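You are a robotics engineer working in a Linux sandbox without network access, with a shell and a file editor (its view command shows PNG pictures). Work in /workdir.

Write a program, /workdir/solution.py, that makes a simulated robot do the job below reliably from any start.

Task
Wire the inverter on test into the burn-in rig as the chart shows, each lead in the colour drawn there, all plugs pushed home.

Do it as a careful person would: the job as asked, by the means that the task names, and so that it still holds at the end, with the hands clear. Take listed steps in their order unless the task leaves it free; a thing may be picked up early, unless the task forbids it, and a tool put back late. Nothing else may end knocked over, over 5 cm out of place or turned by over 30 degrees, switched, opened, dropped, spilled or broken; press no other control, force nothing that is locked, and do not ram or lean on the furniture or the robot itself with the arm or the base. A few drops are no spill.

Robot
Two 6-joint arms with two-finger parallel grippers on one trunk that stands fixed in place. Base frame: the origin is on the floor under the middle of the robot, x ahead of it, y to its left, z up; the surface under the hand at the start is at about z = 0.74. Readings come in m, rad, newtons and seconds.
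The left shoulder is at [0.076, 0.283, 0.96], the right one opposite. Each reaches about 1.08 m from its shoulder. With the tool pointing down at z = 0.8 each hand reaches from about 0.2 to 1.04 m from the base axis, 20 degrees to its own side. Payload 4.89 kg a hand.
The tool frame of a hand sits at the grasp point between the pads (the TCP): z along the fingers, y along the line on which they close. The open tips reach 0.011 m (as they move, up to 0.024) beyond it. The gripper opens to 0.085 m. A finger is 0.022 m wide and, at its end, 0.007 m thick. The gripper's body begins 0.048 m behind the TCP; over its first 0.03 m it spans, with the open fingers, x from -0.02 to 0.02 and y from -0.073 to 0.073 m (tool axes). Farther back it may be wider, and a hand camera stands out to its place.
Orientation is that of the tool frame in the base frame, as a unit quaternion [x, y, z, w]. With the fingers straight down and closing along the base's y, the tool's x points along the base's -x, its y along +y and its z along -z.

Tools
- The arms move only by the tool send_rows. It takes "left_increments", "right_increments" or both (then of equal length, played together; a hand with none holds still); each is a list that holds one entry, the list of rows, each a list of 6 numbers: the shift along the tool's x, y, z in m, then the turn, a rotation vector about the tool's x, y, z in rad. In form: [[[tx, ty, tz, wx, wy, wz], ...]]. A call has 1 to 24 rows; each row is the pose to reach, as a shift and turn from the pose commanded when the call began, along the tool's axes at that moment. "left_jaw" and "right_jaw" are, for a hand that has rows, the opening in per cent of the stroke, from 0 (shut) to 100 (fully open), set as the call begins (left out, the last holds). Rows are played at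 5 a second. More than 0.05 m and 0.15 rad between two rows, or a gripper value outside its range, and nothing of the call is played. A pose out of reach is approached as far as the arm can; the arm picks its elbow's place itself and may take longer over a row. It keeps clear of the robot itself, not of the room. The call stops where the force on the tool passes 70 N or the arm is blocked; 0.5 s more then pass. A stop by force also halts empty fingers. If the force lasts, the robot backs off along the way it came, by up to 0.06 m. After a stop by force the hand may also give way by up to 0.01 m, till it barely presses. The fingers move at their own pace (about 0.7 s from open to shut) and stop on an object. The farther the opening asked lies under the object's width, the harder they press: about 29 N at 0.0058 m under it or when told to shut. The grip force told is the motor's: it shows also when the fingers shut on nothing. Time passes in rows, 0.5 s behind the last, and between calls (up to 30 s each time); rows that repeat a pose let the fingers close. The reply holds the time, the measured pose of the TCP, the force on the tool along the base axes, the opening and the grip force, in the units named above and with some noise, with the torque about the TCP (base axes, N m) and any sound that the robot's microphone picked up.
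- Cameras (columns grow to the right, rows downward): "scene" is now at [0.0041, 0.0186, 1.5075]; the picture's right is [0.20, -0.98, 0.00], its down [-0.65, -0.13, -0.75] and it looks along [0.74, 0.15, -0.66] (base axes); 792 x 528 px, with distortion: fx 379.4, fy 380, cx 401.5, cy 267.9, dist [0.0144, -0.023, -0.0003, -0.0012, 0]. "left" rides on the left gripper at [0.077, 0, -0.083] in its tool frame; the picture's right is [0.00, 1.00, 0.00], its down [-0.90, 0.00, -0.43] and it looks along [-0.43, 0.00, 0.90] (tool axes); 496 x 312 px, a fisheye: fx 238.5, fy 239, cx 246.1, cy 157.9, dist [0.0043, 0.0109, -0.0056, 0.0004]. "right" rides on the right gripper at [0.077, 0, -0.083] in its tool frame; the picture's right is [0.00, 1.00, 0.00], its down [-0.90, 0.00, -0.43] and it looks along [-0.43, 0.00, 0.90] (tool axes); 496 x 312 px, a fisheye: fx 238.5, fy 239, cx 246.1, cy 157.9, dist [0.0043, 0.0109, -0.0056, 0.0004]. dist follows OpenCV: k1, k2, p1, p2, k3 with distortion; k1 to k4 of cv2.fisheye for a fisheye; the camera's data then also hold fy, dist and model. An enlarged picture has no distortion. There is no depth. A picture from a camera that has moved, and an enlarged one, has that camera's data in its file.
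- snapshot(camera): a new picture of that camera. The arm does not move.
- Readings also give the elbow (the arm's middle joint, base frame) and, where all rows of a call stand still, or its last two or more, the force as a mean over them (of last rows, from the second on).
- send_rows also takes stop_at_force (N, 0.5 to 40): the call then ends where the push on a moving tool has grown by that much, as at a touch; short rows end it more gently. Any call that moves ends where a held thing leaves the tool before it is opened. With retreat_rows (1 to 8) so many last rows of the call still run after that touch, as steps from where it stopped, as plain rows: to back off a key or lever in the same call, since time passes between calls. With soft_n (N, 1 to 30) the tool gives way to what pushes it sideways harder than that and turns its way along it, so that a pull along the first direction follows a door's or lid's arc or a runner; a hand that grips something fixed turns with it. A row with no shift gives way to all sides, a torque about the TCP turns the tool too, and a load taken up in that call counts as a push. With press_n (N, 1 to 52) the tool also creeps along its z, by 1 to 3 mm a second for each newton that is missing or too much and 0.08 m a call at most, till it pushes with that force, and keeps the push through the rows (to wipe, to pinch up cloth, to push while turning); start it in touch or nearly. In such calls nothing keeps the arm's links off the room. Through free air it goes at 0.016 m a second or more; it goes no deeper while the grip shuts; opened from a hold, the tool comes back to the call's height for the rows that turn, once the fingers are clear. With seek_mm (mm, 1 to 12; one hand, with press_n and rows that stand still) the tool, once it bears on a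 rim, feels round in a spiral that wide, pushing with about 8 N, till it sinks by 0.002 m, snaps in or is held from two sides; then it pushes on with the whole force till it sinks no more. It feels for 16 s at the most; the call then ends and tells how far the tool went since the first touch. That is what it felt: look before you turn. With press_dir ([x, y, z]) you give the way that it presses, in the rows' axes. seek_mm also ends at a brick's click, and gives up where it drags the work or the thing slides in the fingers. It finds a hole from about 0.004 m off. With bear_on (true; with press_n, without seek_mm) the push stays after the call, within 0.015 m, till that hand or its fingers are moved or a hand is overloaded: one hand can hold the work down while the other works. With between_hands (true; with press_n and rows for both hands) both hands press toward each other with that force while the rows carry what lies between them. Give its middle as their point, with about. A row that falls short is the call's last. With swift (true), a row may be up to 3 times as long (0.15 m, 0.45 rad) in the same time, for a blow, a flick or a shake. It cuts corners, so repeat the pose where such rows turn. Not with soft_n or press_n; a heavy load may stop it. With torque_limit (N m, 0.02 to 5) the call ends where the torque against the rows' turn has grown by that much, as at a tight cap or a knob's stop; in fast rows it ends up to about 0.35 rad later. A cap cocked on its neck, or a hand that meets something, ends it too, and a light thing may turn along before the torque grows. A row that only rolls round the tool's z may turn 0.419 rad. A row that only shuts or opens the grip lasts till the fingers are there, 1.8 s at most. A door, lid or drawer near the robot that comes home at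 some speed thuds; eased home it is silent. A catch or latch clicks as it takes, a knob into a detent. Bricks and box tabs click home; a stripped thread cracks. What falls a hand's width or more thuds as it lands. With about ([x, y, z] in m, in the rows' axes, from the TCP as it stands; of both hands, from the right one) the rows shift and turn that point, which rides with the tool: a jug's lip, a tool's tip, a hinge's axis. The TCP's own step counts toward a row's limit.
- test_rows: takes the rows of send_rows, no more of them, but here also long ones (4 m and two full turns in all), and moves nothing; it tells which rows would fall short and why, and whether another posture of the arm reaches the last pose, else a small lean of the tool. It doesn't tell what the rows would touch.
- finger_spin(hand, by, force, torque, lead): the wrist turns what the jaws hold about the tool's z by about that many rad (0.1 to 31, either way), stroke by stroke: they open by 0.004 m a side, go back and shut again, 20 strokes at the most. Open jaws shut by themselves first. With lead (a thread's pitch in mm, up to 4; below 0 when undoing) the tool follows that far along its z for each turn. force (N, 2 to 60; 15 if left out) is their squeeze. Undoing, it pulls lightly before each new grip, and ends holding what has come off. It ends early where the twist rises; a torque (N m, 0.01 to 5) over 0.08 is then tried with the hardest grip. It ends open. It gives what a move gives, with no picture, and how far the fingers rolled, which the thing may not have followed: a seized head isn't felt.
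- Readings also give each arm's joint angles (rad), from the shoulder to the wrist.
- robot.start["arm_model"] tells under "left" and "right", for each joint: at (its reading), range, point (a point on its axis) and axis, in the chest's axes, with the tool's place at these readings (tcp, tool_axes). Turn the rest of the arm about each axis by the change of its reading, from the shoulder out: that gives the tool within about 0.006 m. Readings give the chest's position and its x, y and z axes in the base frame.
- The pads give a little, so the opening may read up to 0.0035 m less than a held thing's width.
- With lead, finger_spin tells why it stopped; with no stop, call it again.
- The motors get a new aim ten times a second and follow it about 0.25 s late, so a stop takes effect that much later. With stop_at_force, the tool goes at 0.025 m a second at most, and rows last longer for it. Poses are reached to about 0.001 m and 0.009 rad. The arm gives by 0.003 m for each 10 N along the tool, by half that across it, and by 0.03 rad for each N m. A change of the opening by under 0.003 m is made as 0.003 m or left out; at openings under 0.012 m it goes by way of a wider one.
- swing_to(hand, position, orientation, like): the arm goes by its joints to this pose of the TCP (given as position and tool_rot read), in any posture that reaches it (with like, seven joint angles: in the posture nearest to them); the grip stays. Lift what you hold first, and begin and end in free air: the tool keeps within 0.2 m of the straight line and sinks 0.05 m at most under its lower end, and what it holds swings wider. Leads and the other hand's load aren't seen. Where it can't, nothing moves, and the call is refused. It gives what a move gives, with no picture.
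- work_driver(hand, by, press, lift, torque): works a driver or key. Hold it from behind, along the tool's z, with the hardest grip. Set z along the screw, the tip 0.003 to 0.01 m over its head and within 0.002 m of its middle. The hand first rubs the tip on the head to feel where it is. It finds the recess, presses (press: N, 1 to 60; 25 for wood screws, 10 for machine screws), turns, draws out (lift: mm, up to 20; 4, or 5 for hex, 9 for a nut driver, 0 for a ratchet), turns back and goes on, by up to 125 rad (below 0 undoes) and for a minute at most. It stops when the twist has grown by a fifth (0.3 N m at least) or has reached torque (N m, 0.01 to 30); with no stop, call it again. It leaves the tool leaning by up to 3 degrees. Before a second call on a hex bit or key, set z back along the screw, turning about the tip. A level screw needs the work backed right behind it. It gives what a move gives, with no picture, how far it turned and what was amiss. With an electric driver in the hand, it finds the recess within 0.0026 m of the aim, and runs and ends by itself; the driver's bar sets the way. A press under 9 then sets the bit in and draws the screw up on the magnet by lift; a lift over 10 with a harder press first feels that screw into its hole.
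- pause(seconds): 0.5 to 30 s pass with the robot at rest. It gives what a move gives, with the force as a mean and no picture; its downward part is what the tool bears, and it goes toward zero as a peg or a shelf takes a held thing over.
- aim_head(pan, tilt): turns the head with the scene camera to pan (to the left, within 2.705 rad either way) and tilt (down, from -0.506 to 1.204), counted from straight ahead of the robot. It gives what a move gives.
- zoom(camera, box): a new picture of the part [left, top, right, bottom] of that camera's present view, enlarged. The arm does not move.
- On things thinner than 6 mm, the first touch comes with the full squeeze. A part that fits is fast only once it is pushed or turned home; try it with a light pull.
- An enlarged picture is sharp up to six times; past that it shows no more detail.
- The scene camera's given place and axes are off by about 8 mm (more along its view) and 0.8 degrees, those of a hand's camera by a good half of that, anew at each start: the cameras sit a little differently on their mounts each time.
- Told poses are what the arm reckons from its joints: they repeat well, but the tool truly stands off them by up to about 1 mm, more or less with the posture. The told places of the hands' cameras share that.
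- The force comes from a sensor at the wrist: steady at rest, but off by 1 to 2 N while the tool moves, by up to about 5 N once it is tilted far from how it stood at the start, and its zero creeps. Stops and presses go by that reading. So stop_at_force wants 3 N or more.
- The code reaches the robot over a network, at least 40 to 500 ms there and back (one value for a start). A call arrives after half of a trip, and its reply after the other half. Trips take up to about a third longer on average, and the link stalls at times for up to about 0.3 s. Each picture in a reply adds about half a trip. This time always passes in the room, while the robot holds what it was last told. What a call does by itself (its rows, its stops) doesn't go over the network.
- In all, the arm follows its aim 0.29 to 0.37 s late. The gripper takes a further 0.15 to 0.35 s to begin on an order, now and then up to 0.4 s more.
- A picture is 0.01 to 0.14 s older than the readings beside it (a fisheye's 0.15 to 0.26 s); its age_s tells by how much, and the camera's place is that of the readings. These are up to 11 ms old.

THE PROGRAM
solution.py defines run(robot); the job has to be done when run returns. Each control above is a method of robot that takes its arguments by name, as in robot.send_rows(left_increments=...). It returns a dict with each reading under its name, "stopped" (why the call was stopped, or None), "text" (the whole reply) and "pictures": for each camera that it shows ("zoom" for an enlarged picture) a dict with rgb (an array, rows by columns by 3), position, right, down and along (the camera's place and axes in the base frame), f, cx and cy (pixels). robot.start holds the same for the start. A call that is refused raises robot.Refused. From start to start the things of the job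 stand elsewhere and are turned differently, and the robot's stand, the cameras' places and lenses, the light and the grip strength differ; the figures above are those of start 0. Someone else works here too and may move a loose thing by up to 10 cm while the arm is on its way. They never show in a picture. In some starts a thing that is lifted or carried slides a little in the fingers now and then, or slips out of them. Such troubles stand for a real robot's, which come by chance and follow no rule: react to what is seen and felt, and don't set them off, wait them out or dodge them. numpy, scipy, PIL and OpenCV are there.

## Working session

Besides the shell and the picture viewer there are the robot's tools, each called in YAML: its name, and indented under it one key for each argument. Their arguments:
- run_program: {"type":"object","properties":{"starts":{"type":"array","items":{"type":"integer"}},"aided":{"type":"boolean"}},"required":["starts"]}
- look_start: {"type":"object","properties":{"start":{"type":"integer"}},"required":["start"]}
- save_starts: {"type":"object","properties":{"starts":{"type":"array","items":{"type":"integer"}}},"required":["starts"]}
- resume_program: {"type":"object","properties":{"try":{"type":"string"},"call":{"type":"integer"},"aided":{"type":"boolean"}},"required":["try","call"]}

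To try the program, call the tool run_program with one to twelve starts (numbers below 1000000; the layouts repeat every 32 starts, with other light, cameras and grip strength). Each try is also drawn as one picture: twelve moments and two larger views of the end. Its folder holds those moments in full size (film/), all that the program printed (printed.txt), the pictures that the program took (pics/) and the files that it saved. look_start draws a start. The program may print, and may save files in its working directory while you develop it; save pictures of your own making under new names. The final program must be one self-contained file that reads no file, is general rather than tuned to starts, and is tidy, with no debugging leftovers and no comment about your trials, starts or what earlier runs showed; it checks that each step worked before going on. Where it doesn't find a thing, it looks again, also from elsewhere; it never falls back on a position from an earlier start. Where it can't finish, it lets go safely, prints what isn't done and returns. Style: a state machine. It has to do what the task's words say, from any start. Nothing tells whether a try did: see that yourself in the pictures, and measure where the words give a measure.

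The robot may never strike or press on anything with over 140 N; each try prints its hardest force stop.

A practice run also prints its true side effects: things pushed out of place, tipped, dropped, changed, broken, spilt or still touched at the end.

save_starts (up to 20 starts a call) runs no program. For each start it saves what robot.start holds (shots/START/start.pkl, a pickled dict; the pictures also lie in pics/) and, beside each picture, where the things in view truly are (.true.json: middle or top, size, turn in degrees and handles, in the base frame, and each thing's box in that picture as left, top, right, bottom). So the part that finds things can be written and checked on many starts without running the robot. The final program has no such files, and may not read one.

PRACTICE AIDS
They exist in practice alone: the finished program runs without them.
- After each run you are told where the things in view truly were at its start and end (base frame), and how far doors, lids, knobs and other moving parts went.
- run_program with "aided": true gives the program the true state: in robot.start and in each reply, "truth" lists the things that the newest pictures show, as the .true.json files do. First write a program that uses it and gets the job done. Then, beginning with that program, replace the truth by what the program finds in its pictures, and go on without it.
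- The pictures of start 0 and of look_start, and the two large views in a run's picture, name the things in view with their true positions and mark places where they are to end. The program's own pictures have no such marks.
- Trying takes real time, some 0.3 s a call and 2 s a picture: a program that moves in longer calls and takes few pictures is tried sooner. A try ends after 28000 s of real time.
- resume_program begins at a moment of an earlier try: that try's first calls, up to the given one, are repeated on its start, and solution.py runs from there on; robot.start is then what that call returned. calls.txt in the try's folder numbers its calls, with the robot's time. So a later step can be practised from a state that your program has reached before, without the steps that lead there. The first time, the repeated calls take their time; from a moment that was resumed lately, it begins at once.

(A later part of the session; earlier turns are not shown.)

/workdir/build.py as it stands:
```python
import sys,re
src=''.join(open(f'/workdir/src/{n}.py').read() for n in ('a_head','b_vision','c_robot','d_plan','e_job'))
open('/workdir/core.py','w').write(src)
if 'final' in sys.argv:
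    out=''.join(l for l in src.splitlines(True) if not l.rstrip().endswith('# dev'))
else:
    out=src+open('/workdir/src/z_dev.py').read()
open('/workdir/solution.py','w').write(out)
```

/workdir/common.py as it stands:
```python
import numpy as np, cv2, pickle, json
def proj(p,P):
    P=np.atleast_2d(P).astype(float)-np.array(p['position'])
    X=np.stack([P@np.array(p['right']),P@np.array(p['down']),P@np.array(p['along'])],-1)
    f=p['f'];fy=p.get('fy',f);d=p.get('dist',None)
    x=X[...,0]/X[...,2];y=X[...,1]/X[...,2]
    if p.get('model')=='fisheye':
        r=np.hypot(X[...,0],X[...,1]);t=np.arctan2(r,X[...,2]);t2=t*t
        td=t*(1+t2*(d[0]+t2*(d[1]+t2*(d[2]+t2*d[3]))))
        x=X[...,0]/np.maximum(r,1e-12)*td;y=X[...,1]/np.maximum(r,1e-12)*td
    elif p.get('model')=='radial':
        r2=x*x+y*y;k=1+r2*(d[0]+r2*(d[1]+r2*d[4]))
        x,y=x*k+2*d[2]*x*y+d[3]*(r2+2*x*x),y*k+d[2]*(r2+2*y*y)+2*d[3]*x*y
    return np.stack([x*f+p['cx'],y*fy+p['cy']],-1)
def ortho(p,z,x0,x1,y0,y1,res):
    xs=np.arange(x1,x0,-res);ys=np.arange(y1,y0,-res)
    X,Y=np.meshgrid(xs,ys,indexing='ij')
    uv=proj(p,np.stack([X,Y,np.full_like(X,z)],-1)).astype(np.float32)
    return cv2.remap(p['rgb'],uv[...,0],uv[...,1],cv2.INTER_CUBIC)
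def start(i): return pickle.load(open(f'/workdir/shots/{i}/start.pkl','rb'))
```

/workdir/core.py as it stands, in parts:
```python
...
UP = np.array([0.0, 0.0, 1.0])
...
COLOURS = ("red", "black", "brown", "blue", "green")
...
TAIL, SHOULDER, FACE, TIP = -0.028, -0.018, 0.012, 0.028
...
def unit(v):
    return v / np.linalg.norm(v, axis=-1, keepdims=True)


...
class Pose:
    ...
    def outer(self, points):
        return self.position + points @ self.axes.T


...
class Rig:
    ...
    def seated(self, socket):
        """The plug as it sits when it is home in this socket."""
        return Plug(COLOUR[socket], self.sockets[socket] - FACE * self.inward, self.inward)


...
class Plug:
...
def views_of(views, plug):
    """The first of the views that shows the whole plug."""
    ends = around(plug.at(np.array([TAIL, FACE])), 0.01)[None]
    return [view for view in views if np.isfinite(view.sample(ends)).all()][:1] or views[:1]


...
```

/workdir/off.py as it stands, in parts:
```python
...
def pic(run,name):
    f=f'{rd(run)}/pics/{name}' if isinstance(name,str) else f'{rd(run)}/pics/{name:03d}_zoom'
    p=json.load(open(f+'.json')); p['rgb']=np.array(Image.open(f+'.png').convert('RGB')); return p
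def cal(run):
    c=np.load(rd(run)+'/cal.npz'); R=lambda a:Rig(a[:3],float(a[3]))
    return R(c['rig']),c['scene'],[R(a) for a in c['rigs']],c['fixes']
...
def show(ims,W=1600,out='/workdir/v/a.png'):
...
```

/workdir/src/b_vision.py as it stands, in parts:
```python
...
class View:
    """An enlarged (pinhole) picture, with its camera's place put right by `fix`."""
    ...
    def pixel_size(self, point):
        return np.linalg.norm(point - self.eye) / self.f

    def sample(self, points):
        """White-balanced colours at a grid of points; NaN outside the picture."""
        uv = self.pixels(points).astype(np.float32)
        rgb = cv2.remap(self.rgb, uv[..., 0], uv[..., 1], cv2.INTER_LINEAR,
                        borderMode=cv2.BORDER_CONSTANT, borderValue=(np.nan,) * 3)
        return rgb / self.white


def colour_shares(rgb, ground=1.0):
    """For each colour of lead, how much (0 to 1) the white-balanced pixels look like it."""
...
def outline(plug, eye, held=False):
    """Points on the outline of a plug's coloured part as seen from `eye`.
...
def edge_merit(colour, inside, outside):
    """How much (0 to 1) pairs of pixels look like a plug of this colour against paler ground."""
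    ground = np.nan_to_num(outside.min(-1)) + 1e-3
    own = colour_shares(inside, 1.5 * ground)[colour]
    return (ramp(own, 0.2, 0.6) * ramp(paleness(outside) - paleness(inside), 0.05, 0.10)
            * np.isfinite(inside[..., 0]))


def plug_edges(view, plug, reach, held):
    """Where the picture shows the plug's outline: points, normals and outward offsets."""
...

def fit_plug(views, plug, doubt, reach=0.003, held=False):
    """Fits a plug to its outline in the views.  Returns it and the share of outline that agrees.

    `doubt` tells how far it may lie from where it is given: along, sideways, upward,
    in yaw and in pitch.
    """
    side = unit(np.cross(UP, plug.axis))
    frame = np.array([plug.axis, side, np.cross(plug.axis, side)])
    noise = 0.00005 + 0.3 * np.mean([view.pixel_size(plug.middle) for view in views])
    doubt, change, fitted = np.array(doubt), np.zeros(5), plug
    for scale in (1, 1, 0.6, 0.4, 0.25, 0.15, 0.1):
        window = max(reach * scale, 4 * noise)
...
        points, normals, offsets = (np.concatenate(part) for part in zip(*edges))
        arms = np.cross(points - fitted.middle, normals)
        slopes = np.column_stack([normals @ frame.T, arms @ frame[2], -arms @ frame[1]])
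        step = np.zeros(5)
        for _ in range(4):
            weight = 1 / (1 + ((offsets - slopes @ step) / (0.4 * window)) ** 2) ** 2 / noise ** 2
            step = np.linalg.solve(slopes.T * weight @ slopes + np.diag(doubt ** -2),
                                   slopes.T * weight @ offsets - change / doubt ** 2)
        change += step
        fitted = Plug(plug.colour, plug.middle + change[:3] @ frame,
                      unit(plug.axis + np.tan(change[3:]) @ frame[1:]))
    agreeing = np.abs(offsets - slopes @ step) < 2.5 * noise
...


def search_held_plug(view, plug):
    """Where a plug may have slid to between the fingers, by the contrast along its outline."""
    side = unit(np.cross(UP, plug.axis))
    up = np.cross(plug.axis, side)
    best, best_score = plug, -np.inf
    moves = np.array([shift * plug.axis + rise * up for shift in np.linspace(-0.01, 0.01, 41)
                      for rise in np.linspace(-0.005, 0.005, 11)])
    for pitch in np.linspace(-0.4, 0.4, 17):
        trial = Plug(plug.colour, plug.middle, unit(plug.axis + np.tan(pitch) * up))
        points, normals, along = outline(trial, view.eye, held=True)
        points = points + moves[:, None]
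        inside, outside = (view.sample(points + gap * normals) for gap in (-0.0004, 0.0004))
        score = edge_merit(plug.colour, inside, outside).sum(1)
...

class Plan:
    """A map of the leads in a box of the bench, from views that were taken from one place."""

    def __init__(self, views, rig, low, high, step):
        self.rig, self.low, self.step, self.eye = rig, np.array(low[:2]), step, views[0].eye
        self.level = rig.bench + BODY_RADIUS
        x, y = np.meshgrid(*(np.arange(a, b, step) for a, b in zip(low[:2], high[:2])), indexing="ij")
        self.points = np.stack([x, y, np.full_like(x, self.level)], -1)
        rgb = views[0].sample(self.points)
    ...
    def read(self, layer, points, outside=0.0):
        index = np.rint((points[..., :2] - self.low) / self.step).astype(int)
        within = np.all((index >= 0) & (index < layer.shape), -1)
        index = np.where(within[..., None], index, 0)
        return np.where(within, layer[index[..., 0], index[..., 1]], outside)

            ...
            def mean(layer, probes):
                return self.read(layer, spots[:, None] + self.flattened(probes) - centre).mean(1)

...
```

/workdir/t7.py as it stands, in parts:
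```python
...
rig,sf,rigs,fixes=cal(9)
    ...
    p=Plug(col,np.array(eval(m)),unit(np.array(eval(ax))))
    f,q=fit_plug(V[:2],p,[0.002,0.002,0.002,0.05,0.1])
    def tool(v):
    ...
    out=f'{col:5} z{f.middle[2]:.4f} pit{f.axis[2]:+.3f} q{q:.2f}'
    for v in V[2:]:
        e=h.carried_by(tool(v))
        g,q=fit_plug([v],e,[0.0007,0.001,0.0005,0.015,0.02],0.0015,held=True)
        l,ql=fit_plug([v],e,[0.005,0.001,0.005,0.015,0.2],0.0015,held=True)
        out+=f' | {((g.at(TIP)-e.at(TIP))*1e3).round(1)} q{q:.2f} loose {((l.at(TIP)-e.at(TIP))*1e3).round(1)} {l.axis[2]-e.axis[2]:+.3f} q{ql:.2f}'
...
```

View /workdir/v/a.png

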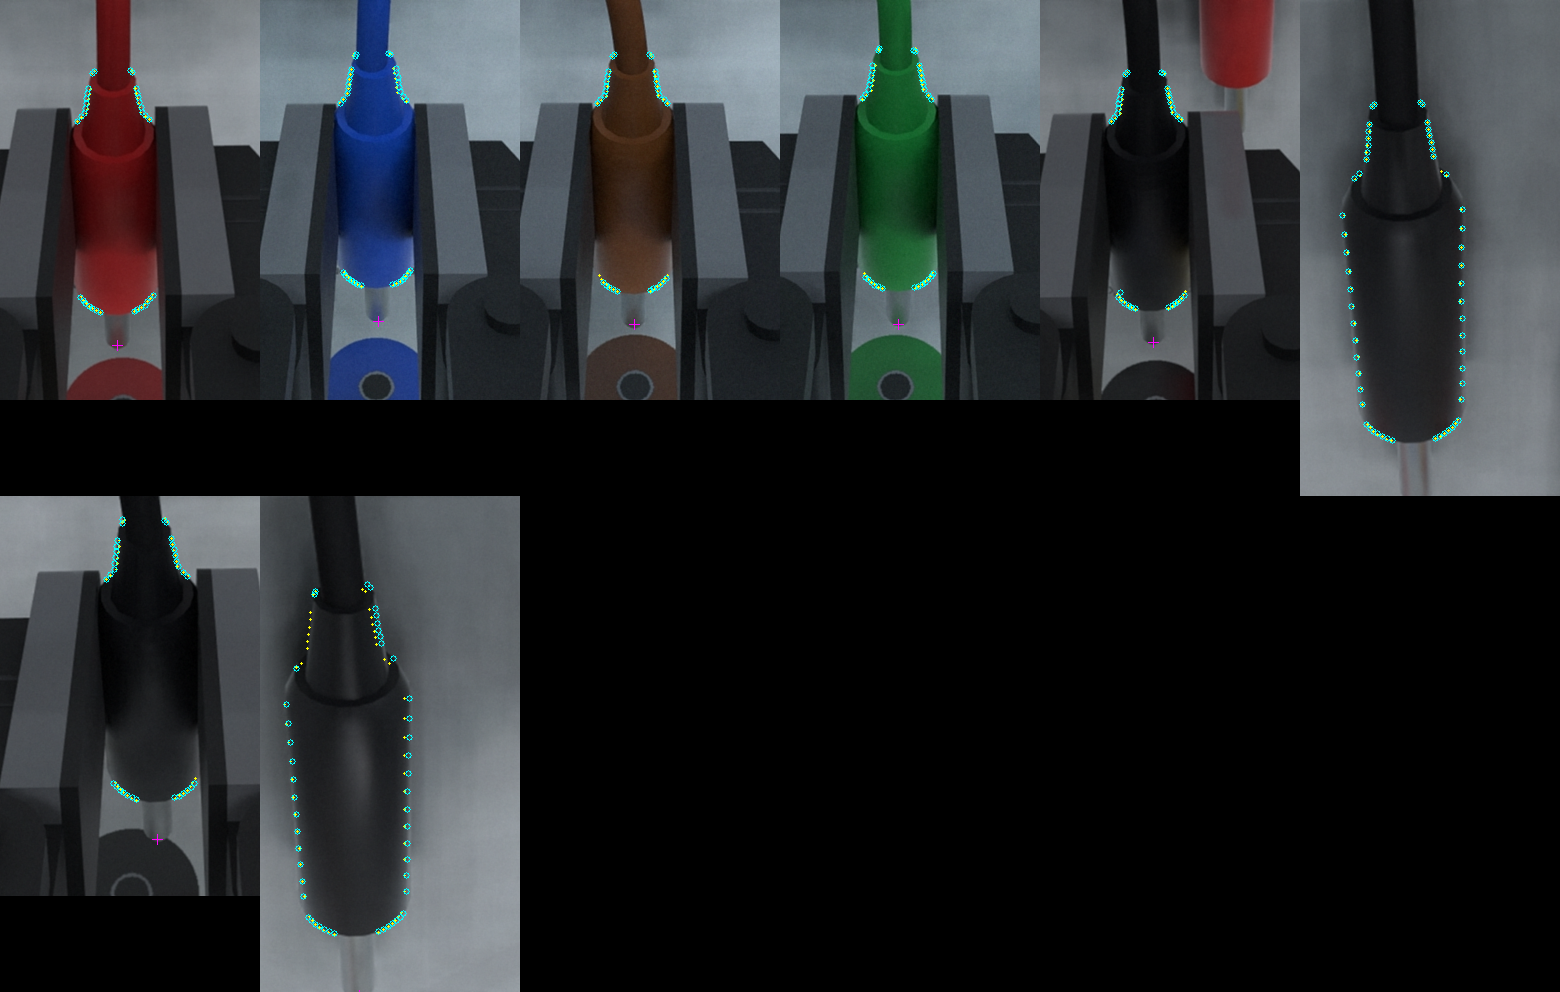

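```bash
cd /workdir && python - <<'E'
p='src/b_vision.py'; s=open(p).read()
a=s.index("def fit_plug("); b=s.index("class Plan:")
s=s[:a]+'''def fit_plug(views, plug, doubt, reach=0.003, held=False):
    """Fits a plug to its outline in the views.  Returns it and the share of outline that agrees.

    `doubt` tells how far it may lie from where it is given: along, sideways, upward,
    in yaw and in pitch.  Blur and gloss swell or shrink the outline, so the widths of the
    body and of the strain relief are fitted too.
    """
    side = unit(np.cross(UP, plug.axis))
    frame = np.array([plug.axis, side, np.cross(plug.axis, side)])
    noise = 0.00005 + 0.3 * np.mean([view.pixel_size(plug.middle) for view in views])
    doubt, change, fitted = np.append(doubt, [0.0002, 0.0004]), np.zeros(7), plug
    for scale in (1, 1, 0.6, 0.4, 0.25, 0.15, 0.1):
        window = max(reach * scale, 5 * noise)
        edges = [plug_edges(view, fitted, window, held) for view in views]
        points, normals, offsets = (np.concatenate(part) for part in zip(*edges))
        arms = np.cross(points - fitted.middle, normals)
        relief = (points - fitted.middle) @ fitted.axis < SHOULDER - 0.002
        slopes = np.column_stack([normals @ frame.T, arms @ frame[2], -arms @ frame[1], ~relief, relief])
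        offsets, step = offsets - slopes[:, 5:] @ change[5:], np.zeros(7)
        for _ in range(4):
            weight = 1 / (1 + ((offsets - slopes @ step) / (0.4 * window)) ** 2) ** 2 / (2 * noise) ** 2
            step = np.linalg.solve(slopes.T * weight @ slopes + np.diag(doubt ** -2),
                                   slopes.T * weight @ offsets - change / doubt ** 2)
        change += step
        fitted = Plug(plug.colour, plug.middle + change[:3] @ frame,
                      unit(plug.axis + np.tan(change[3:5]) @ frame[1:]))
    agreeing = np.abs(offsets - slopes @ step) < 2.5 * noise
    return fitted, agreeing.sum() / (len(views) * len(outline(plug, views[0].eye, held)[0]))


def search_held_plug(view, plug):
    """The least slide between the fingers that lays the plug's outline on the picture's."""
    side = unit(np.cross(UP, plug.axis))
    up = np.cross(plug.axis, side)
    across = unit(np.cross(side, plug.middle - view.eye))
    slides = np.linspace(-0.012, 0.012, 81)
    best, best_score = plug, -np.inf
    for pitch, aside in itertools.product(np.linspace(-0.5, 0.5, 41), (0, -0.0005, 0.0005, -0.001, 0.001)):
        trial = Plug(plug.colour, plug.middle + aside * side, unit(plug.axis + np.tan(pitch) * up))
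        points, normals, _ = outline(trial, view.eye, held=True)
        points = points + np.outer(slides, across)[:, None]
        inside, outside = (view.sample(points + gap * normals) for gap in (-0.0004, 0.0004))
        score = edge_merit(plug.colour, inside, outside).sum(1) - 200 * np.abs(slides) - 4 * abs(pitch)
        if score.max() > best_score:
            best_score = score.max()
            best = Plug(plug.colour, trial.middle + slides[score.argmax()] * across, trial.axis)
    return best


'''+s[b:]
open(p,'w').write(s)
E
python build.py; sed -i 's/f,q=fit_plug(V\[:2\],p,\[0.002,0.002,0.002,0.05,0.1\])/l,ql=fit_plug(V[:2],p,[0.002,0.002,0.003,0.05,0.15]); p.middle[2]=rigs[k].bench+0.006; p.axis=heading(p.yaw); f,q=fit_plug(V[:2],p,[0.002,0.002,0.0003,0.05,0.005])/; s/ q{q:.2f}.$/ q{q:.2f} (z{l.middle[2]:.4f} {l.axis[2]:+.3f} {ql:.2f})'"'"'/; s/for v in V\[2:\]/for v in V[3:]/; s/l,ql=fit_plug(\[v\],e,\[0.005,0.001,0.005,0.015,0.2\]/l,ql=fit_plug([v],search_held_plug(v,e),[0.001,0.001,0.001,0.015,0.05]/' t7.py; cat >> t7.py <<'E'
for ids in ((340,341,342),(280,281,282),(162,163,164)):
    V=[View(pic(9,i),sf) for i in ids]
    out=[]
    for i in range(12):
        p=rig.seated(i); f,q=fit_plug(views_of(V,p),p,[0.004,0.0005,0.0002,0.02,0.005])
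        out.append(f'{(f.middle-p.middle)[0]*1e3:+.1f}/{q:.2f}')
    print(*out)
E
python t7.py
```

```text
red   z0.7463 pit-0.002 q0.90 (z0.7464 -0.009 0.90) | [0.3 0.2 0.1] q0.94 loose [0.1 0.3 0.2] -0.006 q0.94
red   z0.7457 pit+0.001 q0.86 (z0.7455 +0.016 0.87) | [-0.7  0.6 -0.4] q0.94 loose [-0.6  0.6 -0.5] -0.001 q0.94
blue  z0.7449 pit-0.000 q0.78 (z0.7445 +0.014 0.77) | [0.2 0.6 0.2] q1.00 loose [0.  0.6 0.3] +0.000 q1.00
blue  z0.7458 pit-0.002 q0.82 (z0.7459 -0.012 0.82) | [-0.4  0.7 -0.3] q1.00 loose [-0.4  0.7 -0.3] -0.002 q1.00
brown z0.7455 pit-0.001 q0.46 (z0.7459 -0.049 0.48) | [-0.2  0.6 -0.2] q0.91 loose [-0.2  0.6 -0.2] -0.004 q0.91
brown z0.7454 pit+0.001 q0.46 (z0.7453 +0.019 0.47) | [0.4 0.6 0.2] q0.71 loose [0.1 0.7 0.3] -0.006 q0.68
green z0.7455 pit+0.000 q0.75 (z0.7455 +0.003 0.76) | [0.  0.7 0. ] q0.97 loose [-0.1  0.7  0. ] -0.003 q0.94
green z0.7452 pit+0.001 q0.72 (z0.7448 +0.024 0.73) | [0.6 0.6 0.6] q1.00 loose [0.4 0.6 0.8] +0.004 q1.00
black z0.7461 pit+0.002 q0.97 (z0.7461 +0.011 0.97) | [ 0.1  0.5 -0. ] q0.91 loose [0.1 0.5 0.1] -0.005 q0.91
black z0.7460 pit-0.000 q0.75 (z0.7460 -0.001 0.75) | [0.  0.8 0.2] q0.91 loose [-0.   0.8  0.3] +0.003 q0.91
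red   z0.7466 pit+0.002 q0.92 (z0.7468 +0.007 0.93) | [-0.3  0.6 -0.3] q0.94 loose [-0.3  0.6 -0.3] -0.007 q0.94
-0.9/0.67 -0.3/0.66 -0.2/0.66 +0.2/0.02 -0.3/0.66 -0.3/0.66 -1.3/0.66 -0.4/0.66 +0.0/0.66 -0.3/0.48 -0.4/0.66 -0.3/0.66
-0.9/0.67 -0.2/0.66 -0.2/0.66 +0.1/0.02 -0.5/0.66 +0.1/0.00 -1.4/0.66 -0.4/0.66 -0.0/0.66 -0.3/0.50 -0.5/0.64 -0.3/0.66
-0.6/0.66 +0.2/0.03 +0.0/0.67 +0.1/0.02 +0.1/0.02 +0.1/0.00 -1.3/0.66 -0.6/0.66 +0.1/0.00 +0.2/0.02 -0.2/0.66 -0.2/0.03
```

```bash
cd /workdir && cat > t8.py <<'E'
from off import *
rig,sf,rigs,fixes=cal(9)
ims=[]
for i in (143,146,94,192):
    v=View(pic(9,i),fixes[1]); rgb=v.rgb/v.white; sh=colour_shares(rgb)
    col=dict(red=(255,0,0),black=(255,255,255),brown=(255,150,0),blue=(0,80,255),green=(0,255,0))
    ims+= [v.rgb.astype(np.uint8)[:,150:350],sum(sh[c][...,None]*col[c] for c in COLOURS).clip(0,255).astype(np.uint8)[:,150:350]]
    print(v.white)
    if i==146: print((rgb[300,180:320:8]).round(2).T)
show(ims)
E
python t8.py
```

```text
[153. 170. 181.]
[159. 177. 188.]
[[0.48 0.5  0.49 0.54 0.53 0.52 0.52 0.48 0.51 0.5  0.5  0.55 0.82 0.7  0.73 0.79 0.84 0.83]
 [0.32 0.31 0.29 0.34 0.33 0.32 0.32 0.31 0.33 0.33 0.34 0.4  0.76 0.71 0.75 0.79 0.85 0.84]
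 [0.25 0.23 0.21 0.24 0.23 0.23 0.23 0.22 0.25 0.25 0.27 0.36 0.74 0.71 0.76 0.79 0.84 0.84]]
[151. 167. 178.]
[157. 175. 186.]
```

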